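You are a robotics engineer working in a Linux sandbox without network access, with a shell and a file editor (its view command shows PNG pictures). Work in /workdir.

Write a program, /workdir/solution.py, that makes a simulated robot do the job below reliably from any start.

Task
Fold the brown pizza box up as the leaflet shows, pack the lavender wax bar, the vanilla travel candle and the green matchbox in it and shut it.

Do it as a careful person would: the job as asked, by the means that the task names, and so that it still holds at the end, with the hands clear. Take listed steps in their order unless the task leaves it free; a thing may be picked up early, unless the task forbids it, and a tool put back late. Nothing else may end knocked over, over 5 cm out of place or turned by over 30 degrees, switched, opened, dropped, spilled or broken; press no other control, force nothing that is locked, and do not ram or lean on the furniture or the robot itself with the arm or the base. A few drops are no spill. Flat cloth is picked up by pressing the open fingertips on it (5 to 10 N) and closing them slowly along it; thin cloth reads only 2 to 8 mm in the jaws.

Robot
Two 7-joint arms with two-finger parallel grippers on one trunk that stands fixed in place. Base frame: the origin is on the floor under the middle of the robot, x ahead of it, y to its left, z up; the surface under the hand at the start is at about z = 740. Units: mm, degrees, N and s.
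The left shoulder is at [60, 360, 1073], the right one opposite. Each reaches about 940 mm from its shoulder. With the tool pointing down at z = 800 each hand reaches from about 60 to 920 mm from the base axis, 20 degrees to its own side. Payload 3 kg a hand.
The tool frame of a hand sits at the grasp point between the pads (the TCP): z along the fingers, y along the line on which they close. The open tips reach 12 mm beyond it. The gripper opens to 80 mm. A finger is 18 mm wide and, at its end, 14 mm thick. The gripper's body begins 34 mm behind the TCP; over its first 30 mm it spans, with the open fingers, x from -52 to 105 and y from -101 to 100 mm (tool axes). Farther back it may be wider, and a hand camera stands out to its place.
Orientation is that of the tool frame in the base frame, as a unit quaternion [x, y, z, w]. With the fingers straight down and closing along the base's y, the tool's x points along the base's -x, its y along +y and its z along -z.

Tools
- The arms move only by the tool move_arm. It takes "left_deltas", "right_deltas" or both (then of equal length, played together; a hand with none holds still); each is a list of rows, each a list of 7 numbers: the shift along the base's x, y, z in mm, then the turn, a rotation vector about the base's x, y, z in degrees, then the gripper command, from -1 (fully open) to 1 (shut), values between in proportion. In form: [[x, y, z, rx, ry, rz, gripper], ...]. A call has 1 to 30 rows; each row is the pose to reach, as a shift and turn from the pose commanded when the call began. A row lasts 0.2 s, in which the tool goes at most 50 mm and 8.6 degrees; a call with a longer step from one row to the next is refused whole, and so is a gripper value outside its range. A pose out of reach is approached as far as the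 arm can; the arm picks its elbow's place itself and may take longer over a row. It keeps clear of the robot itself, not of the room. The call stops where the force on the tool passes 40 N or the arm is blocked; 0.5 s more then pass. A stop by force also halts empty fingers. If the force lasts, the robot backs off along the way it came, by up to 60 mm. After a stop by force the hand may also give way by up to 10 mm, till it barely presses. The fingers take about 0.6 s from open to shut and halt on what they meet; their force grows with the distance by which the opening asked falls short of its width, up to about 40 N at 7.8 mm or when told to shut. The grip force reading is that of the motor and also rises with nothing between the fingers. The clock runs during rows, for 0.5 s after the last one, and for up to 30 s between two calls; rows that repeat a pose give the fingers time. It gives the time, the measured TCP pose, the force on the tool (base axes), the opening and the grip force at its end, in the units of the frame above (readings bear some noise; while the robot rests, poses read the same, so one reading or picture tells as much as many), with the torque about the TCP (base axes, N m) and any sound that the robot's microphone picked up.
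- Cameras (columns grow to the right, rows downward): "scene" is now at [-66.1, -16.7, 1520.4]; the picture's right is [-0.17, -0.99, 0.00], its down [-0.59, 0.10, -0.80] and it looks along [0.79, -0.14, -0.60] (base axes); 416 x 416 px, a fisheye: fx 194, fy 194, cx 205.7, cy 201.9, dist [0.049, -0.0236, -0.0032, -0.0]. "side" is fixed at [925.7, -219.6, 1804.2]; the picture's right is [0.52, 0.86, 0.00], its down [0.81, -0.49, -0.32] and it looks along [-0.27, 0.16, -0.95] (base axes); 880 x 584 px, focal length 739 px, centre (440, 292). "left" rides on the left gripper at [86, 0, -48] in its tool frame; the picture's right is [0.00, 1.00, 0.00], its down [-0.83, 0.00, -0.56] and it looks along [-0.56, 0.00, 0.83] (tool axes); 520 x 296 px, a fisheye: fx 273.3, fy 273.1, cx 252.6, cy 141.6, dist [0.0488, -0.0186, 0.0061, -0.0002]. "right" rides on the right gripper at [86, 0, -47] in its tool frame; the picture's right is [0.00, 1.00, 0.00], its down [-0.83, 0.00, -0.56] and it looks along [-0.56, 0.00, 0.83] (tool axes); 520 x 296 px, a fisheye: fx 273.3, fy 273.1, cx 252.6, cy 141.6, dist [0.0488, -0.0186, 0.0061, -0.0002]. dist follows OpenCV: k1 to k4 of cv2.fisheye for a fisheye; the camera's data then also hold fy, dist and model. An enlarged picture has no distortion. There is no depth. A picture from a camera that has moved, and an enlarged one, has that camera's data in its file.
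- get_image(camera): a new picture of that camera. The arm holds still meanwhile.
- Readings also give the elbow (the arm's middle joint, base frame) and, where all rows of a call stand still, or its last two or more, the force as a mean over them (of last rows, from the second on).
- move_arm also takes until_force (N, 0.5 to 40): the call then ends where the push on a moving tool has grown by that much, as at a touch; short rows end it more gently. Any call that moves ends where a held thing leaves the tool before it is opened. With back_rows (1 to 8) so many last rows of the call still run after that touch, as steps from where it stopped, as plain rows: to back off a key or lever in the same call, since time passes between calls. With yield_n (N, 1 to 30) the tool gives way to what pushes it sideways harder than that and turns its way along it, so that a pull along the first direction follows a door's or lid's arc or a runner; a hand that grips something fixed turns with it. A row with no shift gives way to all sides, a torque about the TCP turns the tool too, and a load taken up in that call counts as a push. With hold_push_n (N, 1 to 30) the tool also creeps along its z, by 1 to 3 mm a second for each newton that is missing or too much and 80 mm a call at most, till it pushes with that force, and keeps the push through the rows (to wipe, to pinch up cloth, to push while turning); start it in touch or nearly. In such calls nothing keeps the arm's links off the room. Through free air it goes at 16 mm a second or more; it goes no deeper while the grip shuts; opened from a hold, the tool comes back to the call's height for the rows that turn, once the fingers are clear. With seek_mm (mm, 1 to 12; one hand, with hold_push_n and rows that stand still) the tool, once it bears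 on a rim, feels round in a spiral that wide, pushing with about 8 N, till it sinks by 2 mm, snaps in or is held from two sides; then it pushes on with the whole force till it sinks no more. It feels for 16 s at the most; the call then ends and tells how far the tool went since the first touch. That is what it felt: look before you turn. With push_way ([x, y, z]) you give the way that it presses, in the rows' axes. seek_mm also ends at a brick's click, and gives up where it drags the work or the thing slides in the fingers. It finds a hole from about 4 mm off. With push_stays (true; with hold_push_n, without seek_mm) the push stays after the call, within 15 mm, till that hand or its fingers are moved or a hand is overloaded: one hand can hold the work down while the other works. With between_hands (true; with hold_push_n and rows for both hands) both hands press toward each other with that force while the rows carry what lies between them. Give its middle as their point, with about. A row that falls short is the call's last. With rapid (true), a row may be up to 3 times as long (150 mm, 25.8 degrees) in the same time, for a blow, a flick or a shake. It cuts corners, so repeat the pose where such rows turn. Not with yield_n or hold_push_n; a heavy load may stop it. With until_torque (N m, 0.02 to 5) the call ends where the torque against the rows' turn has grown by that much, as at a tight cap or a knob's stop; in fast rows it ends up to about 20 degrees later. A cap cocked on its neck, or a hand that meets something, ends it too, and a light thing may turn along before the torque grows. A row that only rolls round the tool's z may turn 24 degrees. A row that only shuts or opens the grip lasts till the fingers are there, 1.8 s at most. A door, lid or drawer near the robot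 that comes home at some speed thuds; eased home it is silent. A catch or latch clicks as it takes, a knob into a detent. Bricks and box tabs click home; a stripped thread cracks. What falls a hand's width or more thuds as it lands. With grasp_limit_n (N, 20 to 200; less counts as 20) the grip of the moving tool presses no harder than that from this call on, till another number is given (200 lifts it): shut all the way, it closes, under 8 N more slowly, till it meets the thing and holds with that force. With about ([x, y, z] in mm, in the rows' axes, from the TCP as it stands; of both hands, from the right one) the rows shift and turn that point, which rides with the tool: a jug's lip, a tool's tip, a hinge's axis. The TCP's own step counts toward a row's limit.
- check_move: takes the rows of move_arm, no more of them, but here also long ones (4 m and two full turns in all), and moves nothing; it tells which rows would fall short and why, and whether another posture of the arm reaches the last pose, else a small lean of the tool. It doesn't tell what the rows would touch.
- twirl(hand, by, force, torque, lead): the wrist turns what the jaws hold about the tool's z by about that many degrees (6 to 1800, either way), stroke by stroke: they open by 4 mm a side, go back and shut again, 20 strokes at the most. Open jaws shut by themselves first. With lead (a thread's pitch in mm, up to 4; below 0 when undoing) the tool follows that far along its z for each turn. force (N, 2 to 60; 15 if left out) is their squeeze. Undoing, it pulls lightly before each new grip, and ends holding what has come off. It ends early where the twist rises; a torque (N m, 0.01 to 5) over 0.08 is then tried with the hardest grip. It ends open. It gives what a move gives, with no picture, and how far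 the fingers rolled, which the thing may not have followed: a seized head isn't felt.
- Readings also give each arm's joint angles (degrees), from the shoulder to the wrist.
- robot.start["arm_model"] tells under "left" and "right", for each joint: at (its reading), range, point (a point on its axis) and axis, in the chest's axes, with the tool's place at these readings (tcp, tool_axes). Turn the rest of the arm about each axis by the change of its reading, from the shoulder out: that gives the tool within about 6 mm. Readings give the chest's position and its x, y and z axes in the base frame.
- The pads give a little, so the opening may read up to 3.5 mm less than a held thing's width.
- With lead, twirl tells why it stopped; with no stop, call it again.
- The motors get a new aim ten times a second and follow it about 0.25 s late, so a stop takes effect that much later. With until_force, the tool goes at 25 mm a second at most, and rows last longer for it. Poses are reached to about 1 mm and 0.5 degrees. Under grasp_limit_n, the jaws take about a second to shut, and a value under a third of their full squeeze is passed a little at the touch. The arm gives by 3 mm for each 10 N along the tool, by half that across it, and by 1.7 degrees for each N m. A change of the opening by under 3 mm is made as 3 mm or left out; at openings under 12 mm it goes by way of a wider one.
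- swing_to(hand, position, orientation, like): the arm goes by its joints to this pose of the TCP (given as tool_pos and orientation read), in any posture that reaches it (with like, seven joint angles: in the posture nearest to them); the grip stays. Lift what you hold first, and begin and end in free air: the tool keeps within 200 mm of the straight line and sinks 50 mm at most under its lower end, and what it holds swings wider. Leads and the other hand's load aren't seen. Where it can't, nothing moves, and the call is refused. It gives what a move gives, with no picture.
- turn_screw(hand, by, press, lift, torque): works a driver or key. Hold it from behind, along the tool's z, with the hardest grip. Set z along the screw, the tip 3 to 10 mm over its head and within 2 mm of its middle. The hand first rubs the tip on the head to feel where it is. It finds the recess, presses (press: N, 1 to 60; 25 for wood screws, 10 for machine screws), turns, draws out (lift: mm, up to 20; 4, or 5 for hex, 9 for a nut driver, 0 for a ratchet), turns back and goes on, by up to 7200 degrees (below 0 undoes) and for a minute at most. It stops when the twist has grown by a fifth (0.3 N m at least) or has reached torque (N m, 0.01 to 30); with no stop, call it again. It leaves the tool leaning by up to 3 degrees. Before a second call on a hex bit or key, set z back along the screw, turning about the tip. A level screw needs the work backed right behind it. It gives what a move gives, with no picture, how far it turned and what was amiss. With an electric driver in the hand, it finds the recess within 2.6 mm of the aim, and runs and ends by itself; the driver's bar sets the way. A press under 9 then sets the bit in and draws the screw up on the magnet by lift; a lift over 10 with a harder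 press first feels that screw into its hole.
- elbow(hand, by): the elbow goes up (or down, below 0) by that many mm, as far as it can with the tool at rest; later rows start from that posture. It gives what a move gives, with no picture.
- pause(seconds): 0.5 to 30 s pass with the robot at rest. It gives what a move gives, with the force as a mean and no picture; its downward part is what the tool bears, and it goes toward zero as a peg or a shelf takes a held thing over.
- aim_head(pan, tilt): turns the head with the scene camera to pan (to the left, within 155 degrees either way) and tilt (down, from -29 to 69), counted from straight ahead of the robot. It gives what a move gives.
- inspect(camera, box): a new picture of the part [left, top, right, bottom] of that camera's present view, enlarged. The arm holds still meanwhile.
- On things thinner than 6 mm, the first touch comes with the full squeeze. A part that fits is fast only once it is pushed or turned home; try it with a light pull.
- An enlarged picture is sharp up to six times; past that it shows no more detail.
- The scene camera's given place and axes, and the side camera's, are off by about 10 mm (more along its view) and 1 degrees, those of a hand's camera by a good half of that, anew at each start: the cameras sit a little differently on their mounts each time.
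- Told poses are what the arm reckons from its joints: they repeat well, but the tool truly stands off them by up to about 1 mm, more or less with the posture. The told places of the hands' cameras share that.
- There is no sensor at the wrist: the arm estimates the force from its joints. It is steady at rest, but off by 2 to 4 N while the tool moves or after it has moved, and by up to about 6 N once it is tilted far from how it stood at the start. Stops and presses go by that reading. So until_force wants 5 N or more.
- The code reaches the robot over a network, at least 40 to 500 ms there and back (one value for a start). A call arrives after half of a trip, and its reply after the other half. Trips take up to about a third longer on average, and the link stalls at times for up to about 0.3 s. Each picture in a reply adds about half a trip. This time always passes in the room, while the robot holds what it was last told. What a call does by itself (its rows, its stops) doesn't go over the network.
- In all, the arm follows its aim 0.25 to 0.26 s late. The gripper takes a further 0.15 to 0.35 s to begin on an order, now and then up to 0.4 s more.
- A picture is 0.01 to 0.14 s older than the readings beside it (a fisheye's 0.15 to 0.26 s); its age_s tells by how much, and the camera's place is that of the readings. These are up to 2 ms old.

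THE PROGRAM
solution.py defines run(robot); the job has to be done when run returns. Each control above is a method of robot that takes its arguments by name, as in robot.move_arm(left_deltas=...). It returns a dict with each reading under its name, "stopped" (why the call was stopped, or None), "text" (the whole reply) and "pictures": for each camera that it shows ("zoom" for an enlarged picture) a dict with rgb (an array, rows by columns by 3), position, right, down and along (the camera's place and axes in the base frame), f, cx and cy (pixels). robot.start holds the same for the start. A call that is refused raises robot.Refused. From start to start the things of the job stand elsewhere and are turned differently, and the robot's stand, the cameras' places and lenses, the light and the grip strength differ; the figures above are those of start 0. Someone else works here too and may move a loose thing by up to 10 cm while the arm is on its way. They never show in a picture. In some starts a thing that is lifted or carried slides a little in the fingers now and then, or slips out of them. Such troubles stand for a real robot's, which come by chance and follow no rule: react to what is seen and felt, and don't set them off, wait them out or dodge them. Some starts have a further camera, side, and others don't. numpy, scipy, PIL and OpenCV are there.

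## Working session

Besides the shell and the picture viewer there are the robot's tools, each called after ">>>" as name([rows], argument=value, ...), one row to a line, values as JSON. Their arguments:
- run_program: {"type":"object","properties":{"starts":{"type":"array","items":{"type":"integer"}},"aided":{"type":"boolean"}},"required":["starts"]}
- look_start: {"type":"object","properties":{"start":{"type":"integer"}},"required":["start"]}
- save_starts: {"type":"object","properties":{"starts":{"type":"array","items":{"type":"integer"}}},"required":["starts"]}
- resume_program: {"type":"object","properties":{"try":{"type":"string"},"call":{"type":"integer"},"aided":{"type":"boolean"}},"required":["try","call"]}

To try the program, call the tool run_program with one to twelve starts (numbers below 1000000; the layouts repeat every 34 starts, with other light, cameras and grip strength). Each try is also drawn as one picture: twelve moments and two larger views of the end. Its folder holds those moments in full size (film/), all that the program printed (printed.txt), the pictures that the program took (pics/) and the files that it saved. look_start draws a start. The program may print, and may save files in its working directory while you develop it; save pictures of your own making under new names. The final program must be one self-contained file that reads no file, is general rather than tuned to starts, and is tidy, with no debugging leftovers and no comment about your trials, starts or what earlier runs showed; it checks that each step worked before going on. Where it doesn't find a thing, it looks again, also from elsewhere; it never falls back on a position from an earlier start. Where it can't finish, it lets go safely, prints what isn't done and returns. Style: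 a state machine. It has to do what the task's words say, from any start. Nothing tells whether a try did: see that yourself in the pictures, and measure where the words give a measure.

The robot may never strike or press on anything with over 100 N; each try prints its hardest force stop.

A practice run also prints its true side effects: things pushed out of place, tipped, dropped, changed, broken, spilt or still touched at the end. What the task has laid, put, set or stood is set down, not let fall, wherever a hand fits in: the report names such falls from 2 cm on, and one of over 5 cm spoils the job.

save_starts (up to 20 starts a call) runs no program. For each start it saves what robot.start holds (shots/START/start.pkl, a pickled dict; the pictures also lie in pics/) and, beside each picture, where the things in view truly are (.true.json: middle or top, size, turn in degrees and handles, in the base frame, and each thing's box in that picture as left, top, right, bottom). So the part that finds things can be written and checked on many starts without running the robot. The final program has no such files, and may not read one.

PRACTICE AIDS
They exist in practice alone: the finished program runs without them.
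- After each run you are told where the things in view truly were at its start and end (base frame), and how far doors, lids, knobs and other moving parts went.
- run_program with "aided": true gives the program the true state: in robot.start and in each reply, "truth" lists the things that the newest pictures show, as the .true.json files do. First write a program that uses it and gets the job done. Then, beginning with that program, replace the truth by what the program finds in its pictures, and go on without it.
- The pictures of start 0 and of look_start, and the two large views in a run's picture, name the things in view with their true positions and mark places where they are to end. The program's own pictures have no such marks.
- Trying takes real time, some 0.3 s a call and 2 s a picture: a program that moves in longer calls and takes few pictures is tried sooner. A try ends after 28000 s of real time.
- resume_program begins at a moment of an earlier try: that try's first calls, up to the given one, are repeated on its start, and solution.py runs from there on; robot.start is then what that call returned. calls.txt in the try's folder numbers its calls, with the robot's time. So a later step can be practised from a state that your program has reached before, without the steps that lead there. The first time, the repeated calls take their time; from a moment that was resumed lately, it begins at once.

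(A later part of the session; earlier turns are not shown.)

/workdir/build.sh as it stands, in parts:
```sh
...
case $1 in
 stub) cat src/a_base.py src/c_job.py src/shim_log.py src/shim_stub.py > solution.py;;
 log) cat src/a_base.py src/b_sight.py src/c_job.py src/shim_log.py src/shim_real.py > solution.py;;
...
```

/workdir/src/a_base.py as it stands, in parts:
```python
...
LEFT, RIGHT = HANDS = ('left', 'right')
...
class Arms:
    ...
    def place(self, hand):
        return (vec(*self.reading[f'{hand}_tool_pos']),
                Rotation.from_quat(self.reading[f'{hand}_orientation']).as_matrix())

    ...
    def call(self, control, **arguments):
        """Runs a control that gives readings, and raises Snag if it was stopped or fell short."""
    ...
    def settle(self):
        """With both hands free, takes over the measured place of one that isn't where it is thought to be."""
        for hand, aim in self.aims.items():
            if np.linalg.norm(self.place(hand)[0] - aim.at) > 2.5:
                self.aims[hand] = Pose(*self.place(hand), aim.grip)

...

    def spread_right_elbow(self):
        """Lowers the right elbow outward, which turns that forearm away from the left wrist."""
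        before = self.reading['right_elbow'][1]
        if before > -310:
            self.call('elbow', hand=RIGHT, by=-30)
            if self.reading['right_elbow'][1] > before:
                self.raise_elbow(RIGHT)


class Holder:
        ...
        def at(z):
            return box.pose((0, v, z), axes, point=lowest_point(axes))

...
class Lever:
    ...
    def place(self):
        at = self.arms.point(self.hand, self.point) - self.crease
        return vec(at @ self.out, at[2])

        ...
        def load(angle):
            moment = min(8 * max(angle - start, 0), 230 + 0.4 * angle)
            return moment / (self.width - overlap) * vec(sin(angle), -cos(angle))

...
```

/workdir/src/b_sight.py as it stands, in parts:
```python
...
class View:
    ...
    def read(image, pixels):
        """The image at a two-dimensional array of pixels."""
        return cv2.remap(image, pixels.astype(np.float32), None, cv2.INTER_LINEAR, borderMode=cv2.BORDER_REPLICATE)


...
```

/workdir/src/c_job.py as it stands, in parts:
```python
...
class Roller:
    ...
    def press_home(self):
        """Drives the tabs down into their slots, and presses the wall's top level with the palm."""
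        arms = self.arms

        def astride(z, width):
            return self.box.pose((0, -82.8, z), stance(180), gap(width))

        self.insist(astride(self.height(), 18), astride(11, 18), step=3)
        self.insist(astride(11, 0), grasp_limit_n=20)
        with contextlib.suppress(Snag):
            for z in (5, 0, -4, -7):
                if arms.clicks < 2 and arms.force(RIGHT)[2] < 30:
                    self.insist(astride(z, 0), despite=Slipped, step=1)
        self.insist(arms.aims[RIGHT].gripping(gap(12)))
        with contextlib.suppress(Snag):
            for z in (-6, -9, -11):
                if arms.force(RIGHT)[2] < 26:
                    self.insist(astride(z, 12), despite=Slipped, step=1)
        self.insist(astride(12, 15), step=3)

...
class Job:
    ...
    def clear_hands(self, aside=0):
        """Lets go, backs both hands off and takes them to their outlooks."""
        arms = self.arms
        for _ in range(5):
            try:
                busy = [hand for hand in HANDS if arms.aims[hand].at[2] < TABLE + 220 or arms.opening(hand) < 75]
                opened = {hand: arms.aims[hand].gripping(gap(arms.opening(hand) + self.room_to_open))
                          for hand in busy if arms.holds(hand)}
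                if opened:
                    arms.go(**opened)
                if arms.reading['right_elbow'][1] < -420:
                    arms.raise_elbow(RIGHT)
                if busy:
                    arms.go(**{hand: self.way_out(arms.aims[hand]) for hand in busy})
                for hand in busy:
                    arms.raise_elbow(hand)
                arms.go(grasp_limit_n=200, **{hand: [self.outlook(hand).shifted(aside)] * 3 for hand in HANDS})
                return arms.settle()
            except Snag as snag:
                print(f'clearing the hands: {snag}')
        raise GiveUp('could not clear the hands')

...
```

```bash
cd /workdir; python3 - <<'EOF'
import pickle, numpy as np, glob
for s in (216,212,213,219):
    L=pickle.load(open(f'runs/083_start{s}/log.pkl','rb'))
    print(s)
    for r in L[:48 if s in (216,212) else 0]:
        if r['call'] in('move_arm','elbow'):
            print(r['n'],r['state'] and r['state'][:5],r['call'][:4],np.round(r['left_tool_pos']).astype(int).tolist(),np.round(r['left_elbow']).astype(int).tolist(),np.round(r['left_joint angles']).astype(int).tolist())
    looks=[[x for x in L[:i] if 'left_joint angles' in x][-1] for i,r in enumerate(L) if r['call']=='inspect' and any(x[0]=='find_box' for x in r['stack'])]
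    print(' looks',[np.round(x['left_joint angles'][:3]).astype(int).tolist() for x in looks[3::3]])
m=pickle.load(open('shots/0/start.pkl','rb'))['arm_model']['left']
print([j['range'] for j in m['joints']] if 'joints' in m else m)
EOF
```

```text
216
4 SURVE move [621, 270, 1020] [177, 345, 1378] [3, 6, 6, 118, -1, 56, -80]
8 PLACE move [566, 156, 760] [293, 301, 1294] [11, 33, 10, 130, 9, 11, -57]
9 PLACE move [566, 156, 757] [295, 301, 1292] [11, 33, 10, 130, 9, 11, -57]
10 PLACE move [549, 255, 757] [289, 366, 1306] [-8, 30, 17, 137, 5, 11, -77]
11 PLACE move [534, 346, 757] [275, 417, 1312] [-22, 29, 20, 140, 2, 14, -97]
12 PLACE move [533, 351, 757] [274, 420, 1313] [-23, 29, 20, 140, 1, 14, -98]
13 PLACE move [533, 359, 970] [120, 349, 1394] [-32, -5, 30, 140, 17, 46, -106]
14 PLACE elbo [533, 358, 970] [121, 350, 1394] [-32, -5, 30, 140, 17, 46, -106]
15 PLACE elbo [533, 358, 970] [121, 350, 1394] [-32, -5, 30, 140, 17, 46, -106]
16 PLACE move [644, 218, 1020] [211, 362, 1363] [-19, 14, 35, 111, -10, 58, -70]
20 PLACE move [543, 314, 760] [279, 416, 1309] [-23, 30, 23, 139, -7, 11, -74]
21 PLACE move [543, 314, 757] [281, 417, 1306] [-22, 30, 22, 139, -7, 11, -74]
22 PLACE move [534, 340, 757] [274, 440, 1307] [-30, 31, 26, 139, -12, 14, -86]
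23 PLACE move [534, 347, 970] [121, 339, 1393] [-47, -6, 46, 139, 19, 46, -106]
24 PLACE elbo [534, 346, 970] [121, 339, 1393] [-47, -6, 46, 139, 19, 46, -106]
25 PLACE elbo [534, 346, 970] [121, 339, 1393] [-47, -6, 46, 139, 19, 46, -106]
26 PLACE move [586, 366, 1020] [141, 359, 1389] [-48, 0, 47, 127, 0, 54, -91]
30 PLACE move [538, 336, 760] [271, 453, 1305] [-34, 32, 29, 139, -20, 14, -73]
31 PLACE move [539, 336, 756] [274, 453, 1302] [-33, 32, 28, 139, -20, 13, -73]
32 PLACE move [535, 338, 756] [272, 459, 1301] [-35, 32, 30, 139, -22, 15, -78]
33 PLACE move [535, 345, 970] [123, 323, 1391] [-63, -8, 62, 139, 23, 47, -108]
34 PLACE elbo [535, 345, 970] [123, 323, 1391] [-63, -8, 62, 139, 23, 48, -108]
35 PLACE elbo [535, 345, 970] [123, 323, 1391] [-63, -8, 62, 139, 23, 48, -108]
36 PLACE move [560, 384, 1020] [120, 317, 1391] [-66, -10, 62, 132, 11, 53, -101]
40 PLACE move [536, 338, 760] [267, 477, 1298] [-41, 34, 34, 138, -31, 16, -68]
41 PLACE move [535, 338, 757] [269, 476, 1295] [-40, 34, 33, 138, -31, 16, -67]
42 PLACE move [536, 338, 757] [269, 479, 1294] [-41, 35, 34, 138, -32, 17, -70]
43 PLACE move [535, 345, 970] [121, 425, 1387] [-109, 12, 108, 140, -2, 44, -89]
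44 PLACE elbo [535, 344, 970] [121, 391, 1392] [-125, 7, 125, 140, 7, 44, -96]
45 PLACE elbo [535, 345, 970] [121, 391, 1392] [-125, 7, 124, 140, 7, 44, -96]
46 PLACE move [549, 385, 1020] [105, 402, 1394] [-133, 10, 131, 134, -9, 53, -86]
 looks [[-66, -10, 62], [-131, 11, 129], [-129, 13, 127], [-128, 10, 129], [-103, 24, 106], [-112, 12, 124], [-37, -10, 48], [-29, -4, 36], [-14, -3, 20]]
212
4 SURVE move [620, 270, 1020] [180, 370, 1376] [-32, 9, 43, 118, -7, 56, -76]
8 PLACE move [544, 244, 760] [291, 403, 1300] [-19, 32, 26, 137, -20, 11, -53]
9 PLACE move [544, 244, 756] [293, 402, 1298] [-19, 33, 25, 137, -20, 10, -52]
10 PLACE move [535, 331, 756] [273, 462, 1299] [-36, 33, 31, 138, -25, 15, -74]
11 PLACE move [534, 345, 756] [269, 469, 1299] [-38, 33, 31, 138, -26, 16, -77]
12 PLACE move [534, 353, 969] [124, 307, 1389] [-72, -11, 70, 139, 27, 49, -112]
13 PLACE elbo [534, 352, 970] [124, 307, 1389] [-72, -11, 70, 139, 27, 49, -112]
14 PLACE elbo [534, 352, 970] [124, 307, 1389] [-72, -11, 70, 139, 27, 49, -112]
15 PLACE move [597, 298, 1020] [147, 298, 1382] [-95, -10, 100, 124, 12, 55, -92]
19 PLACE move [540, 326, 760] [257, 214, 1289] [-131, -37, 139, 133, 70, 35, -134]
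20 PLACE move [541, 326, 756] [260, 213, 1285] [-131, -38, 140, 132, 71, 35, -134]
21 PLACE move [535, 338, 756] [262, 218, 1287] [-132, -37, 139, 133, 69, 36, -141]
22 PLACE move [535, 346, 970] [120, 423, 1388] [-110, 12, 109, 140, -2, 44, -90]
23 PLACE elbo [535, 346, 970] [121, 385, 1393] [-132, 6, 131, 140, 8, 45, -97]
24 PLACE elbo [535, 346, 970] [121, 385, 1393] [-132, 6, 131, 140, 8, 45, -97]
25 PLACE move [561, 374, 1020] [118, 388, 1393] [-132, 7, 132, 132, -7, 53, -87]
29 PLACE move [535, 338, 760] [259, 218, 1289] [-132, -37, 138, 133, 69, 36, -138]
30 PLACE move [535, 338, 756] [261, 217, 1286] [-132, -37, 139, 133, 70, 36, -138]
31 PLACE move [535, 338, 756] [261, 217, 1287] [-132, -37, 139, 133, 69, 36, -140]
32 PLACE move [534, 345, 970] [123, 291, 1386] [-75, -13, 74, 138, 30, 50, -113]
33 PLACE elbo [535, 345, 970] [122, 322, 1391] [-62, -8, 62, 139, 23, 48, -108]
34 PLACE elbo [535, 345, 970] [122, 322, 1391] [-62, -8, 62, 139, 23, 48, -108]
35 PLACE move [545, 384, 1020] [108, 297, 1390] [-64, -14, 60, 134, 15, 54, -104]
41 CALIB move [450, 384, 1020] [42, 157, 1328] [-65, -45, 58, 148, 41, 66, -36]
44 CALIB move [540, 385, 1020] [105, 290, 1389] [-64, -15, 59, 135, 16, 54, -106]
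45 CALIB move [630, 385, 1020] [178, 424, 1371] [-61, 14, 62, 118, -15, 57, -172]
48 CALIB move [540, 385, 1020] [104, 290, 1389] [-64, -15, 59, 135, 16, 54, -105]
 looks [[-64, -14, 60], [-21, -8, 17], [-7, -8, 4], [-8, -8, 5], [6, -5, 5], [0, -6, 11], [-24, -8, 35], [-14, -3, 21], [-14, -2, 21]]
213
 looks [[-26, 0, 23], [-19, -1, 16], [-16, -1, 13], [-19, -1, 16], [-7, 2, 17], [-18, 2, 28], [-19, 5, 25], [-19, 5, 25]]
219
 looks [[-14, -8, 10], [-13, -9, 9], [-2, -10, -1], [-6, -10, 2], [10, -6, 1], [-9, -7, 20], [-7, -4, 14], [-7, -4, 14]]
{'at': [19.53, 10.32, 5.05, 109.79, -1.04, 59.96, 25.02], 'range': [[-164.0, 164.0], [-99.0, 99.0], [-164.0, 164.0], [6.0, 174.0], [-164.0, 164.0], [-33.0, 179.0], [-209.0, 119.0]], 'point': [[60.0, 360.0, 0.0], [60.0, 360.0, 0.0], [113.4, 341.1, 310.9], [187.1, 307.2, 296.2], [526.3, 150.5, 175.2], [526.3, 150.5, 175.2], [606.0, 113.3, 68.1]], 'axis': [[0.0, 0.0, -1.0], [0.3343, 0.9425, 0.0], [-0.1689, 0.0599, -0.9838], [0.4147, 0.9098, -0.0158], [-0.7842, 0.3661, 0.501], [0.423, 0.9061, -0.0001], [0.0004, -0.0001, 1.0]], 'slides': [False, False, False, False, False, False, False], 'tcp': [606.0, 113.3, -31.9], 'tool_axes': [[-1.0, 0.0, 0.0004], [0.0, 1.0, 0.0001], [-0.0004, 0.0001, -1.0]]}
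```

```bash
cd /workdir; cat > solution.py <<'EOF'
import numpy as np
def show(tag, r):
    print(tag, r['time_s'], r['left_tool_pos'], r['left_orientation'], r['left_elbow'], np.round(r['left_joint angles']).astype(int).tolist(), r.get('stopped'))
def run(robot):
    r = robot.start; show('start', r)
    first, _, third, *rest = r['left_joint angles']
    r = robot.swing_to(hand='left', position=r['left_tool_pos'], orientation=r['left_orientation'], like=[0, 0, first + third, *rest])
    show('swung', r); print(r['text'][-400:])
    r = robot.move_arm(left_deltas=[[0, 0, -20*i, 0, 0, 0, -1] for i in range(1, 11)]); show('down', r)
    r = robot.move_arm(left_deltas=[[0, 0, 20*i, 0, 0, 0, -1] for i in range(1, 11)]); show('up', r)
EOF
```

```text
(no output)
```

>>> resume_program(try="083_start216", call=46, aided=true)

```text
start 216: the program ran to its end; ended at 103 s after 3 calls; force stops 0; side effects: none; picture: runs/084_start216/film.png
truly, at the start (base frame, mm): brown pizza box middle [644.0, -31.0, 741.0], turned 23.0 degrees; lavender wax bar middle [560.0, -413.0, 749.0], turned -19.0 degrees; brown pizza box inside top [644.0, -29.0, 743.0], turned 23.0 degrees; vanilla travel candle middle [581.0, -273.0, 751.0], turned -167.0 degrees; green matchbox middle [698.0, -415.0, 748.0], turned 88.0 degrees; brown pizza box right back ear middle [699.0, 112.0, 741.0], turned to 0.0 degrees (shut 90.0, open 0.0); brown pizza box right lid wing middle [648.0, 209.0, 741.0], turned to 0.0 degrees (shut 90.0, open 0.0); brown pizza box back wall middle [602.0, 71.0, 741.0], turned to -0.0 degrees (shut 90.0, open 0.0); brown pizza box lid middle [561.0, 169.0, 741.0], turned to 0.0 degrees (shut 90.0, open 0.0); brown pizza box right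 side middle [742.0, 10.0, 741.0], turned to 0.0 degrees (shut 90.0, open 0.0); box leaflet middle [854.0, 340.0, 873.0], turned -85.0 degrees; brown pizza box left back ear middle [505.0, 30.0, 741.0], turned to 0.0 degrees (shut 90.0, open 0.0); brown pizza box lid flap middle [522.0, 262.0, 741.0], turned to 0.0 degrees (shut 90.0, open 0.0); brown pizza box left lid wing middle [471.0, 135.0, 741.0], turned to 0.0 degrees (shut 90.0, open 0.0); brown pizza box left side middle [547.0, -72.0, 741.0], turned to 0.0 degrees (shut 90.0, open 0.0); brown pizza box right front ear middle [785.0, -94.0, 741.0], turned to -0.0 degrees (shut 90.0, open 0.0)
truly, at the end (base frame, mm): brown pizza box middle [546.0, 136.0, 742.0], turned 3.0 degrees; lavender wax bar middle [560.0, -413.0, 749.0], turned -19.0 degrees; brown pizza box inside top [546.0, 138.0, 743.0], turned 3.0 degrees; vanilla travel candle middle [581.0, -273.0, 751.0], turned -167.0 degrees; green matchbox middle [698.0, -415.0, 748.0], turned 88.0 degrees; brown pizza box inner wall middle [553.0, -29.0, 742.0], turned to -0.0 degrees (shut 90.0, open 0.0); brown pizza box lid middle [536.0, 352.0, 741.0], turned to 0.0 degrees (shut 90.0, open 0.0); brown pizza box wall top middle [552.0, -2.0, 742.0], turned to 0.2 degrees (shut 90.0, open 0.0); brown pizza box lid flap middle [532.0, 453.0, 742.0], turned to 0.1 degrees (shut 90.0, open 0.0); brown pizza box front wall middle [551.0, 25.0, 741.0], turned to -0.0 degrees (shut 90.0, open 0.0); brown pizza box right lid wing middle [631.0, 360.0, 742.0], turned to 0.1 degrees (shut 90.0, open 0.0); brown pizza box left lid wing middle [440.0, 351.0, 742.0], turned to 0.1 degrees (shut 90.0, open 0.0); brown pizza box left front ear middle [446.0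, 19.0, 742.0], turned to 0.0 degrees (shut 90.0, open 0.0); brown pizza box right front ear middle [656.0, 29.0, 742.0], turned to 0.0 degrees (shut 90.0, open 0.0); brown pizza box back wall middle [541.0, 247.0, 741.0], turned to -0.0 degrees (shut 90.0, open 0.0); brown pizza box right back ear middle [646.0, 251.0, 742.0], turned to 0.0 degrees (shut 90.0, open 0.0)
truly, parts that move: brown pizza box right back ear turns from 90 (shut) to 0 (open) degrees: 0 at the start, 0 to 0 on the way, 0 at the end; brown pizza box right lid wing turns from 90 (shut) to 0 (open) degrees: 0 at the start, 0 to 0.1 on the way, 0.1 at the end; brown pizza box back wall turns from 90 (shut) to 0 (open) degrees: -0 at the start, -0 to -0 on the way, -0 at the end; brown pizza box lid turns from 90 (shut) to 0 (open) degrees: 0 at the start, 0 to 0 on the way, 0 at the end; brown pizza box right side turns from 90 (shut) to 0 (open) degrees: 0 at the start, 0 to 0.1 on the way, 0.1 at the end; brown pizza box left back ear turns from 90 (shut) to 0 (open) degrees: 0 at the start, 0 to 0 on the way, 0 at the end; brown pizza box lid flap turns from 90 (shut) to 0 (open) degrees: 0 at the start, 0 to 0.1 on the way, 0.1 at the end; brown pizza box left lid wing turns from 90 (shut) to 0 (open) degrees: 0 at the start, 0 to 0.1 on the way, 0.1 at the end
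start 91.9 [548.9, 384.9, 1020.1] [0.708, 0.707, 0.0, 0.0] [105.0, 402.1, 1393.8] [-133, 10, 131, 134, -9, 53, -86] None
swung 97.1 [548.4, 384.9, 1020.0] [0.706, 0.708, 0.0, 0.001] [106.0, 364.0, 1396.0] [0, -6, -3, 134, 0, 52, -93] None

right_orientation: [-0.706, 0.708, -0.001, 0.001]
right_contact_force: [-0.3, 0.4, 0.9]
right_wrist_torque: [-0.17, -0.01, 0.5]
right_opening: 80.0
right_grasp_force: 0.1
right_joint angles: [12.6, 8.0, 19.9, 116.7, -3.4, 55.6, -55.6]
right_elbow: [172.1, -305.9, 1375.0]
chest position: [-0.0, 0.1, 1072.9]
chest axes: [[1.0, 0.0, 0.0], [0.0, 1.0, 0.0], [0.0, 0.0, 1.0]]
head pan, tilt: [7.9, 47.9]
down 99.9 [548.7, 384.9, 819.9] [0.707, 0.707, 0.0, 0.0] [236.0, 357.0, 1348.1] [4, 18, -6, 139, 5, 23, -96] None
up 103.0 [548.6, 384.8, 1020.7] [0.707, 0.707, 0.0, 0.0] [106.1, 366.9, 1396.0] [4, -6, -7, 134, -1, 52, -92] None
```

```bash
cd /workdir; python3 - <<'EOF'
def sub(path, old, new):
    s=open(path).read(); assert s.count(old)==1,(path,old,s.count(old)); open(path,'w').write(s.replace(old,new))
sub('src/a_base.py','''    def spread_right_elbow(self):
''','''    def unwind_left_shoulder(self):
        """While the upper arm stands upright, its first and third joints can wind up against each other,
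        which forces the elbow toward the other arm; this turns them back with the hand in place."""
        first, _, third, *others = self.reading['left_joint angles']
        if abs(first) > 45:
            aim = self.aims[LEFT]
            self.call('swing_to', hand=LEFT, position=aim.at.tolist(), like=[0, 0, first + third, *others],
                      orientation=Rotation.from_matrix(aim.axes).as_quat().tolist())

    def spread_right_elbow(self):
''')
sub('src/c_job.py','''                return arms.settle()
''','''                with contextlib.suppress(Snag):
                    arms.unwind_left_shoulder()
                return arms.settle()
''')
EOF
./build.sh final; awk 'length>120{print FILENAME":"FNR": "length}' solution.py; cp solution.py dev2/solution_085.py
```

```text
(no output)
```

>>> run_program(starts=[220,221,222,223,224,225,226,227,228,229,250,284])

```text
start 220: the program ran to its end; ended at 1073 s after 622 calls; force stops 0; side effects: none; picture: runs/085_start220/film.png
truly, at the start (base frame, mm): brown pizza box middle [604.0, -11.0, 741.0], turned -22.0 degrees; lavender wax bar middle [643.0, -356.0, 749.0], turned 13.0 degrees; brown pizza box inside top [604.0, -10.0, 743.0], turned -22.0 degrees; vanilla travel candle middle [710.0, -248.0, 751.0], turned -172.0 degrees; green matchbox middle [765.0, -158.0, 748.0], turned 114.0 degrees; brown pizza box back wall middle [646.0, 91.0, 741.0], turned to -0.0 degrees (shut 90.0, open 0.0); brown pizza box left back ear middle [548.0, 131.0, 741.0], turned to 0.0 degrees (shut 90.0, open 0.0); brown pizza box lid middle [686.0, 188.0, 741.0], turned to 0.0 degrees (shut 90.0, open 0.0); brown pizza box left lid wing middle [599.0, 228.0, 741.0], turned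 to 0.0 degrees (shut 90.0, open 0.0); brown pizza box right lid wing middle [776.0, 155.0, 741.0], turned to 0.0 degrees (shut 90.0, open 0.0); brown pizza box right back ear middle [743.0, 50.0, 741.0], turned to 0.0 degrees (shut 90.0, open 0.0); brown pizza box left side middle [506.0, 29.0, 741.0], turned to 0.0 degrees (shut 90.0, open 0.0); brown pizza box lid flap middle [725.0, 282.0, 741.0], turned to 0.0 degrees (shut 90.0, open 0.0); brown pizza box inner wall middle [541.0, -164.0, 741.0], turned to 0.0 degrees (shut 90.0, open 0.0); brown pizza box right side middle [702.0, -52.0, 741.0], turned to 0.0 degrees (shut 90.0, open 0.0); brown pizza box wall top middle [551.0, -139.0, 741.0], turned to -0.0 degrees (shut 90.0, open 0.0)
truly, at the end (base frame, mm): brown pizza box middle [568.0, 47.0, 741.0], turned -3.0 degrees; lavender wax bar middle [599.0, 57.0, 752.0], turned 87.0 degrees; brown pizza box inside top [568.0, 49.0, 743.0], turned -3.0 degrees; vanilla travel candle middle [534.0, 25.0, 754.0], turned 96.0 degrees; green matchbox middle [537.0, 88.0, 751.0], turned 87.0 degrees; brown pizza box wall top middle [563.0, -36.0, 790.0], turned to 88.8 degrees (shut 90.0, open 0.0); brown pizza box lid flap middle [563.0, -28.0, 772.0], turned to 87.6 degrees (shut 90.0, open 0.0); brown pizza box front wall middle [563.0, -39.0, 766.0], turned to 89.4 degrees (shut 90.0, open 0.0); brown pizza box inner wall middle [563.0, -32.0, 766.0], turned to 90.3 degrees (shut 90.0, open 0.0); brown pizza box right front ear middle [615.0, -39.0, 766.0], turned to 89.6 degrees (shut 90.0, open 0.0); brown pizza box left front ear middle [510.0, -33.0, 766.0], turned to 89.6 degrees (shut 90.0, open 0.0); brown pizza box back wall middle [572.0, 135.0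, 766.0], turned to 87.4 degrees (shut 90.0, open 0.0); brown pizza box lid middle [568.0, 54.0, 790.0], turned to 91.9 degrees (shut 90.0, open 0.0); brown pizza box left back ear middle [517.0, 133.0, 766.0], turned to 90.4 degrees (shut 90.0, open 0.0); brown pizza box right back ear middle [627.0, 127.0, 766.0], turned to 90.3 degrees (shut 90.0, open 0.0); brown pizza box right lid wing middle [643.0, 47.0, 772.0], turned to 95.9 degrees (shut 90.0, open 0.0)
truly, parts that move: brown pizza box back wall turns from 90 (shut) to 0 (open) degrees: -0 at the start, -0.2 to 90.5 on the way, 87.4 at the end; brown pizza box left back ear turns from 90 (shut) to 0 (open) degrees: 0 at the start, 0 to 155.4 on the way, 90.4 at the end; brown pizza box lid turns from 90 (shut) to 0 (open) degrees: 0 at the start, -0.5 to 91.9 on the way, 91.9 at the end; brown pizza box left lid wing turns from 90 (shut) to 0 (open) degrees: 0 at the start, 0 to 160.3 on the way, 94.8 at the end; brown pizza box right lid wing turns from 90 (shut) to 0 (open) degrees: 0 at the start, 0 to 162 on the way, 95.9 at the end; brown pizza box right back ear turns from 90 (shut) to 0 (open) degrees: 0 at the start, -3.5 to 157.6 on the way, 90.3 at the end; brown pizza box left side turns from 90 (shut) to 0 (open) degrees: 0 at the start, 0 to 128.2 on the way, 89.1 at the end; brown pizza box lid flap turns from 90 (shut) to 0 (open) degrees: 0 at the start, -0.1 to 109.9 on the way, 87.6 at the end
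The box is folded, packed and shut.

start 221: the program ran to its end; ended at 1007 s after 604 calls; force stops 0; side effects: none; picture: runs/085_start221/film.png
truly, at the start (base frame, mm): brown pizza box middle [671.0, 39.0, 741.0], turned 14.0 degrees; lavender wax bar middle [669.0, -281.0, 749.0], turned 39.0 degrees; brown pizza box inside top [671.0, 41.0, 743.0], turned 14.0 degrees; vanilla travel candle middle [544.0, -216.0, 751.0], turned -90.0 degrees; green matchbox middle [753.0, -389.0, 748.0], turned -81.0 degrees; brown pizza box left back ear middle [542.0, 121.0, 741.0], turned to 0.0 degrees (shut 90.0, open 0.0); brown pizza box left side middle [569.0, 14.0, 741.0], turned to 0.0 degrees (shut 90.0, open 0.0); brown pizza box back wall middle [644.0, 147.0, 741.0], turned to -0.0 degrees (shut 90.0, open 0.0); brown pizza box left lid wing middle [525.0, 229.0, 741.0], turned to 0.0 degrees (shut 90.0, open 0.0); brown pizza box lid middle [619.0, 249.0, 741.0], turned to 0.0 degrees (shut 90.0, open 0.0); brown pizza box left front ear middle [596.0, -95.0, 741.0], turned to -0.0 degrees (shut 90.0, open 0.0); brown pizza box right back ear middle [747.0, 172.0, 741.0], turned to 0.0 degrees (shut 90.0, open 0.0); brown pizza box front wall middle [698.0, -68.0, 741.0], turned to -0.0 degrees (shut 90.0, open 0.0); brown pizza box right side middle [774.0, 65.0, 741.0], turned to 0.0 degrees (shut 90.0, open 0.0); brown pizza box right lid wing middle [711.0, 275.0, 741.0], turned to 0.0 degrees (shut 90.0, open 0.0); brown pizza box wall top middle [705.0, -95.0, 741.0], turned to -0.0 degrees (shut 90.0, open 0.0)
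truly, at the end (base frame, mm): brown pizza box middle [613.0, 49.0, 741.0], turned -3.0 degrees; lavender wax bar middle [645.0, 59.0, 752.0], turned 87.0 degrees; brown pizza box inside top [613.0, 51.0, 743.0], turned -3.0 degrees; vanilla travel candle middle [580.0, 28.0, 754.0], turned 177.0 degrees; green matchbox middle [582.0, 89.0, 751.0], turned -93.0 degrees; brown pizza box wall top middle [608.0, -34.0, 790.0], turned to 89.3 degrees (shut 90.0, open 0.0); brown pizza box lid flap middle [609.0, -26.0, 772.0], turned to 87.5 degrees (shut 90.0, open 0.0); brown pizza box front wall middle [608.0, -37.0, 766.0], turned to 89.4 degrees (shut 90.0, open 0.0); brown pizza box inner wall middle [609.0, -30.0, 766.0], turned to 89.9 degrees (shut 90.0, open 0.0); brown pizza box right front ear middle [661.0, -37.0, 766.0], turned to 89.6 degrees (shut 90.0, open 0.0); brown pizza box left front ear middle [556.0, -31.0, 766.0], turned to 89.6 degrees (shut 90.0, open 0.0); brown pizza box back wall middle [618.0, 137.0, 766.0], turned to 87.3 degrees (shut 90.0, open 0.0); brown pizza box lid middle [614.0, 57.0, 790.0], turned to 92.0 degrees (shut 90.0, open 0.0); brown pizza box left back ear middle [563.0, 136.0, 766.0], turned to 89.4 degrees (shut 90.0, open 0.0); brown pizza box right back ear middle [673.0, 130.0, 766.0], turned to 89.4 degrees (shut 90.0, open 0.0); brown pizza box right lid wing middle [689.0, 49.0, 772.0], turned to 95.7 degrees (shut 90.0, open 0.0)
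truly, parts that move: brown pizza box left back ear turns from 90 (shut) to 0 (open) degrees: 0 at the start, 0 to 154.9 on the way, 89.4 at the end; brown pizza box left side turns from 90 (shut) to 0 (open) degrees: 0 at the start, -0.8 to 128.8 on the way, 89.2 at the end; brown pizza box back wall turns from 90 (shut) to 0 (open) degrees: -0 at the start, -0.2 to 90.3 on the way, 87.3 at the end; brown pizza box left lid wing turns from 90 (shut) to 0 (open) degrees: 0 at the start, 0 to 159.2 on the way, 94.1 at the end; brown pizza box lid turns from 90 (shut) to 0 (open) degrees: 0 at the start, -0.6 to 92 on the way, 92 at the end; brown pizza box left front ear turns from 90 (shut) to 0 (open) degrees: -0 at the start, -0 to 147.9 on the way, 89.6 at the end; brown pizza box right back ear turns from 90 (shut) to 0 (open) degrees: 0 at the start, -4.7 to 154.1 on the way, 89.4 at the end; brown pizza box front wall turns from 90 (shut) to 0 (open) degrees: -0 at the start, -0 to 90.5 on the way, 89.4 at the end
The box is folded, packed and shut.

start 222: the program ran to its end; ended at 1037 s after 619 calls; force stops 0; side effects: none; picture: runs/085_start222/film.png
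truly, at the start (base frame, mm): brown pizza box middle [602.0, -46.0, 741.0], turned -8.0 degrees; lavender wax bar middle [586.0, -279.0, 749.0], turned 157.0 degrees; brown pizza box inside top [602.0, -44.0, 743.0], turned -8.0 degrees; vanilla travel candle middle [584.0, -390.0, 751.0], turned -88.0 degrees; green matchbox middle [715.0, -315.0, 748.0], turned 162.0 degrees; brown pizza box lid middle [631.0, 168.0, 741.0], turned to 0.0 degrees (shut 90.0, open 0.0); brown pizza box back wall middle [617.0, 64.0, 741.0], turned to -0.0 degrees (shut 90.0, open 0.0); brown pizza box right lid wing middle [726.0, 158.0, 741.0], turned to 0.0 degrees (shut 90.0, open 0.0); brown pizza box right back ear middle [721.0, 49.0, 741.0], turned to 0.0 degrees (shut 90.0, open 0.0); brown pizza box left lid wing middle [537.0, 184.0, 741.0], turned to 0.0 degrees (shut 90.0, open 0.0); brown pizza box lid flap middle [644.0, 268.0, 741.0], turned to 0.0 degrees (shut 90.0, open 0.0); brown pizza box left back ear middle [512.0, 77.0, 741.0], turned to 0.0 degrees (shut 90.0, open 0.0); brown pizza box right side middle [706.0, -60.0, 741.0], turned to 0.0 degrees (shut 90.0, open 0.0); brown pizza box inner wall middle [579.0, -210.0, 741.0], turned to 0.0 degrees (shut 90.0, open 0.0); brown pizza box left front ear middle [482.0, -143.0, 741.0], turned to -0.0 degrees (shut 90.0, open 0.0); brown pizza box wall top middle [583.0, -183.0, 741.0], turned to -0.0 degrees (shut 90.0, open 0.0)
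truly, at the end (base frame, mm): brown pizza box middle [561.0, 49.0, 741.0], turned -3.0 degrees; lavender wax bar middle [592.0, 59.0, 752.0], turned 87.0 degrees; brown pizza box inside top [561.0, 51.0, 743.0], turned -3.0 degrees; vanilla travel candle middle [525.0, 29.0, 754.0], turned 179.0 degrees; green matchbox middle [530.0, 90.0, 751.0], turned 87.0 degrees; brown pizza box wall top middle [556.0, -35.0, 790.0], turned to 89.2 degrees (shut 90.0, open 0.0); brown pizza box lid flap middle [557.0, -26.0, 771.0], turned to 87.2 degrees (shut 90.0, open 0.0); brown pizza box front wall middle [556.0, -38.0, 766.0], turned to 89.4 degrees (shut 90.0, open 0.0); brown pizza box inner wall middle [557.0, -31.0, 766.0], turned to 89.9 degrees (shut 90.0, open 0.0); brown pizza box right front ear middle [609.0, -37.0, 766.0], turned to 89.6 degrees (shut 90.0, open 0.0); brown pizza box left front ear middle [504.0, -32.0, 766.0], turned to 89.6 degrees (shut 90.0, open 0.0); brown pizza box back wall middle [566.0, 136.0, 766.0], turned to 87.4 degrees (shut 90.0, open 0.0); brown pizza box lid middle [561.0, 56.0, 790.0], turned to 92.3 degrees (shut 90.0, open 0.0); brown pizza box left back ear middle [511.0, 135.0, 766.0], turned to 89.4 degrees (shut 90.0, open 0.0); brown pizza box right back ear middle [620.0, 129.0, 766.0], turned to 89.4 degrees (shut 90.0, open 0.0); brown pizza box right lid wing middle [636.0, 49.0, 771.0], turned to 95.8 degrees (shut 90.0, open 0.0)
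truly, parts that move: brown pizza box lid turns from 90 (shut) to 0 (open) degrees: 0 at the start, -0.6 to 92.3 on the way, 92.3 at the end; brown pizza box back wall turns from 90 (shut) to 0 (open) degrees: -0 at the start, -0.3 to 90.5 on the way, 87.4 at the end; brown pizza box right lid wing turns from 90 (shut) to 0 (open) degrees: 0 at the start, 0 to 162.4 on the way, 95.8 at the end; brown pizza box right back ear turns from 90 (shut) to 0 (open) degrees: 0 at the start, -5.1 to 153.8 on the way, 89.4 at the end; brown pizza box left lid wing turns from 90 (shut) to 0 (open) degrees: 0 at the start, 0 to 160.1 on the way, 94.7 at the end; brown pizza box lid flap turns from 90 (shut) to 0 (open) degrees: 0 at the start, -0.1 to 107.5 on the way, 87.2 at the end; brown pizza box left back ear turns from 90 (shut) to 0 (open) degrees: 0 at the start, 0 to 156.5 on the way, 89.4 at the end; brown pizza box right side turns from 90 (shut) to 0 (open) degrees: 0 at the start, 0 to 138 on the way, 89.2 at the end
packing the goods: the green matchbox is not in the fingers
The box is folded, packed and shut.

start 223: the program ran to its end; ended at 950 s after 605 calls; force stops 0; side effects: none; picture: runs/085_start223/film.png
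truly, at the start (base frame, mm): brown pizza box middle [641.0, 71.0, 741.0], turned 2.0 degrees; lavender wax bar middle [651.0, -299.0, 749.0], turned 6.0 degrees; brown pizza box inside top [641.0, 73.0, 743.0], turned 2.0 degrees; vanilla travel candle middle [660.0, -177.0, 751.0], turned 107.0 degrees; green matchbox middle [517.0, -181.0, 748.0], turned 11.0 degrees; brown pizza box back wall middle [637.0, 182.0, 741.0], turned to -0.0 degrees (shut 90.0, open 0.0); brown pizza box right back ear middle [742.0, 186.0, 741.0], turned to 0.0 degrees (shut 90.0, open 0.0); brown pizza box lid middle [632.0, 287.0, 741.0], turned to 0.0 degrees (shut 90.0, open 0.0); brown pizza box left back ear middle [531.0, 177.0, 741.0], turned to 0.0 degrees (shut 90.0, open 0.0); brown pizza box right lid wing middle [728.0, 294.0, 741.0], turned to 0.0 degrees (shut 90.0, open 0.0); brown pizza box right side middle [747.0, 76.0, 741.0], turned to 0.0 degrees (shut 90.0, open 0.0); brown pizza box left lid wing middle [537.0, 287.0, 741.0], turned to 0.0 degrees (shut 90.0, open 0.0); brown pizza box left side middle [535.0, 67.0, 741.0], turned to 0.0 degrees (shut 90.0, open 0.0); brown pizza box lid flap middle [628.0, 388.0, 741.0], turned to 0.0 degrees (shut 90.0, open 0.0); brown pizza box front wall middle [645.0, -39.0, 741.0], turned to -0.0 degrees (shut 90.0, open 0.0); box leaflet middle [891.0, 373.0, 873.0], turned -75.0 degrees
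truly, at the end (base frame, mm): brown pizza box middle [566.0, 49.0, 741.0], turned -3.0 degrees; lavender wax bar middle [597.0, 60.0, 752.0], turned 88.0 degrees; brown pizza box inside top [566.0, 50.0, 743.0], turned -3.0 degrees; vanilla travel candle middle [532.0, 28.0, 754.0], turned 14.0 degrees; green matchbox middle [535.0, 89.0, 751.0], turned 88.0 degrees; brown pizza box wall top middle [562.0, -35.0, 790.0], turned to 88.9 degrees (shut 90.0, open 0.0); brown pizza box front wall middle [562.0, -38.0, 766.0], turned to 89.4 degrees (shut 90.0, open 0.0); brown pizza box lid flap middle [562.0, -26.0, 770.0], turned to 87.1 degrees (shut 90.0, open 0.0); brown pizza box inner wall middle [562.0, -31.0, 766.0], turned to 90.2 degrees (shut 90.0, open 0.0); brown pizza box right front ear middle [615.0, -37.0, 766.0], turned to 89.6 degrees (shut 90.0, open 0.0); brown pizza box left front ear middle [509.0, -32.0, 766.0], turned to 89.6 degrees (shut 90.0, open 0.0); brown pizza box back wall middle [570.0, 136.0, 766.0], turned to 87.4 degrees (shut 90.0, open 0.0); brown pizza box lid middle [566.0, 56.0, 790.0], turned to 92.4 degrees (shut 90.0, open 0.0); brown pizza box left back ear middle [515.0, 135.0, 766.0], turned to 89.4 degrees (shut 90.0, open 0.0); brown pizza box right back ear middle [625.0, 130.0, 766.0], turned to 89.4 degrees (shut 90.0, open 0.0); brown pizza box right lid wing middle [641.0, 49.0, 771.0], turned to 95.7 degrees (shut 90.0, open 0.0)
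truly, parts that move: brown pizza box back wall turns from 90 (shut) to 0 (open) degrees: -0 at the start, -0.3 to 90 on the way, 87.4 at the end; brown pizza box right back ear turns from 90 (shut) to 0 (open) degrees: 0 at the start, -2.7 to 155.2 on the way, 89.4 at the end; brown pizza box lid turns from 90 (shut) to 0 (open) degrees: 0 at the start, -0.6 to 92.4 on the way, 92.4 at the end; brown pizza box left back ear turns from 90 (shut) to 0 (open) degrees: 0 at the start, 0 to 154.4 on the way, 89.4 at the end; brown pizza box right lid wing turns from 90 (shut) to 0 (open) degrees: 0 at the start, 0 to 162.3 on the way, 95.7 at the end; brown pizza box right side turns from 90 (shut) to 0 (open) degrees: 0 at the start, 0 to 136.4 on the way, 89.2 at the end; brown pizza box left lid wing turns from 90 (shut) to 0 (open) degrees: 0 at the start, 0 to 160.4 on the way, 94.7 at the end; brown pizza box left side turns from 90 (shut) to 0 (open) degrees: 0 at the start, 0 to 130 on the way, 89.1 at the end
The box is folded, packed and shut.

start 224: the program ran to its end; ended at 1150 s after 604 calls; force stops 0; side effects: none; picture: runs/085_start224/film.png
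truly, at the start (base frame, mm): brown pizza box middle [708.0, 7.0, 741.0], turned 2.0 degrees; lavender wax bar middle [609.0, -279.0, 749.0], turned -93.0 degrees; brown pizza box inside top [708.0, 8.0, 743.0], turned 2.0 degrees; vanilla travel candle middle [714.0, -284.0, 751.0], turned -124.0 degrees; green matchbox middle [794.0, -296.0, 748.0], turned -79.0 degrees; brown pizza box back wall middle [704.0, 117.0, 741.0], turned to -0.0 degrees (shut 90.0, open 0.0); brown pizza box left back ear middle [599.0, 113.0, 741.0], turned to 0.0 degrees (shut 90.0, open 0.0); brown pizza box left lid wing middle [605.0, 222.0, 741.0], turned to 0.0 degrees (shut 90.0, open 0.0); brown pizza box lid middle [701.0, 223.0, 741.0], turned to 0.0 degrees (shut 90.0, open 0.0); brown pizza box left side middle [603.0, 3.0, 741.0], turned to 0.0 degrees (shut 90.0, open 0.0); brown pizza box right back ear middle [810.0, 121.0, 741.0], turned to 0.0 degrees (shut 90.0, open 0.0); brown pizza box right lid wing middle [796.0, 229.0, 741.0], turned to 0.0 degrees (shut 90.0, open 0.0); brown pizza box lid flap middle [697.0, 324.0, 741.0], turned to 0.0 degrees (shut 90.0, open 0.0); brown pizza box right side middle [814.0, 10.0, 741.0], turned to 0.0 degrees (shut 90.0, open 0.0); brown pizza box front wall middle [712.0, -104.0, 741.0], turned to -0.0 degrees (shut 90.0, open 0.0); brown pizza box left front ear middle [607.0, -110.0, 741.0], turned to -0.0 degrees (shut 90.0, open 0.0)
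truly, at the end (base frame, mm): brown pizza box middle [616.0, 48.0, 741.0], turned -3.0 degrees; lavender wax bar middle [648.0, 59.0, 752.0], turned -93.0 degrees; brown pizza box inside top [616.0, 49.0, 743.0], turned -3.0 degrees; vanilla travel candle middle [582.0, 27.0, 754.0], turned 143.0 degrees; green matchbox middle [586.0, 89.0, 751.0], turned -93.0 degrees; brown pizza box wall top middle [612.0, -36.0, 790.0], turned to 89.1 degrees (shut 90.0, open 0.0); brown pizza box lid flap middle [612.0, -27.0, 772.0], turned to 87.5 degrees (shut 90.0, open 0.0); brown pizza box front wall middle [611.0, -39.0, 766.0], turned to 89.4 degrees (shut 90.0, open 0.0); brown pizza box inner wall middle [612.0, -32.0, 766.0], turned to 90.0 degrees (shut 90.0, open 0.0); brown pizza box right front ear middle [664.0, -39.0, 766.0], turned to 89.6 degrees (shut 90.0, open 0.0); brown pizza box left front ear middle [559.0, -33.0, 766.0], turned to 89.6 degrees (shut 90.0, open 0.0); brown pizza box lid middle [617.0, 55.0, 790.0], turned to 92.0 degrees (shut 90.0, open 0.0); brown pizza box back wall middle [621.0, 135.0, 766.0], turned to 87.3 degrees (shut 90.0, open 0.0); brown pizza box left back ear middle [566.0, 134.0, 766.0], turned to 89.4 degrees (shut 90.0, open 0.0); brown pizza box right back ear middle [676.0, 128.0, 766.0], turned to 89.4 degrees (shut 90.0, open 0.0); brown pizza box right side middle [698.0, 43.0, 766.0], turned to 89.2 degrees (shut 90.0, open 0.0)
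truly, parts that move: brown pizza box back wall turns from 90 (shut) to 0 (open) degrees: -0 at the start, -0.3 to 90.5 on the way, 87.3 at the end; brown pizza box left back ear turns from 90 (shut) to 0 (open) degrees: 0 at the start, 0 to 155.7 on the way, 89.4 at the end; brown pizza box left lid wing turns from 90 (shut) to 0 (open) degrees: 0 at the start, 0 to 160.5 on the way, 95.1 at the end; brown pizza box lid turns from 90 (shut) to 0 (open) degrees: 0 at the start, -0.6 to 92.1 on the way, 92 at the end; brown pizza box left side turns from 90 (shut) to 0 (open) degrees: 0 at the start, -0.2 to 129.5 on the way, 89.1 at the end; brown pizza box right back ear turns from 90 (shut) to 0 (open) degrees: 0 at the start, -4.1 to 155 on the way, 89.4 at the end; brown pizza box right lid wing turns from 90 (shut) to 0 (open) degrees: 0 at the start, 0 to 161.7 on the way, 95.5 at the end; brown pizza box lid flap turns from 90 (shut) to 0 (open) degrees: 0 at the start, -0.1 to 109 on the way, 87.5 at the end
The box is folded, packed and shut.

start 225: the program ran to its end; ended at 946 s after 610 calls; force stops 0; side effects: none; picture: runs/085_start225/film.png
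truly, at the start (base frame, mm): brown pizza box middle [641.0, -113.0, 741.0], turned 11.0 degrees; lavender wax bar middle [703.0, -373.0, 749.0], turned 15.0 degrees; brown pizza box inside top [641.0, -111.0, 743.0], turned 11.0 degrees; vanilla travel candle middle [543.0, -348.0, 751.0], turned 96.0 degrees; green matchbox middle [816.0, -238.0, 748.0], turned -147.0 degrees; brown pizza box left lid wing middle [505.0, 84.0, 741.0], turned to 0.0 degrees (shut 90.0, open 0.0); brown pizza box left back ear middle [516.0, -25.0, 741.0], turned to 0.0 degrees (shut 90.0, open 0.0); brown pizza box lid middle [600.0, 99.0, 741.0], turned to 0.0 degrees (shut 90.0, open 0.0); brown pizza box back wall middle [620.0, -4.0, 741.0], turned to -0.0 degrees (shut 90.0, open 0.0); brown pizza box lid flap middle [580.0, 198.0, 741.0], turned to 0.0 degrees (shut 90.0, open 0.0); brown pizza box left side middle [537.0, -133.0, 741.0], turned to 0.0 degrees (shut 90.0, open 0.0); brown pizza box right lid wing middle [693.0, 121.0, 741.0], turned to 0.0 degrees (shut 90.0, open 0.0); brown pizza box right back ear middle [723.0, 15.0, 741.0], turned to 0.0 degrees (shut 90.0, open 0.0); brown pizza box left front ear middle [559.0, -243.0, 741.0], turned to -0.0 degrees (shut 90.0, open 0.0); brown pizza box right side middle [745.0, -93.0, 741.0], turned to 0.0 degrees (shut 90.0, open 0.0); brown pizza box inner wall middle [673.0, -275.0, 741.0], turned to 0.0 degrees (shut 90.0, open 0.0)
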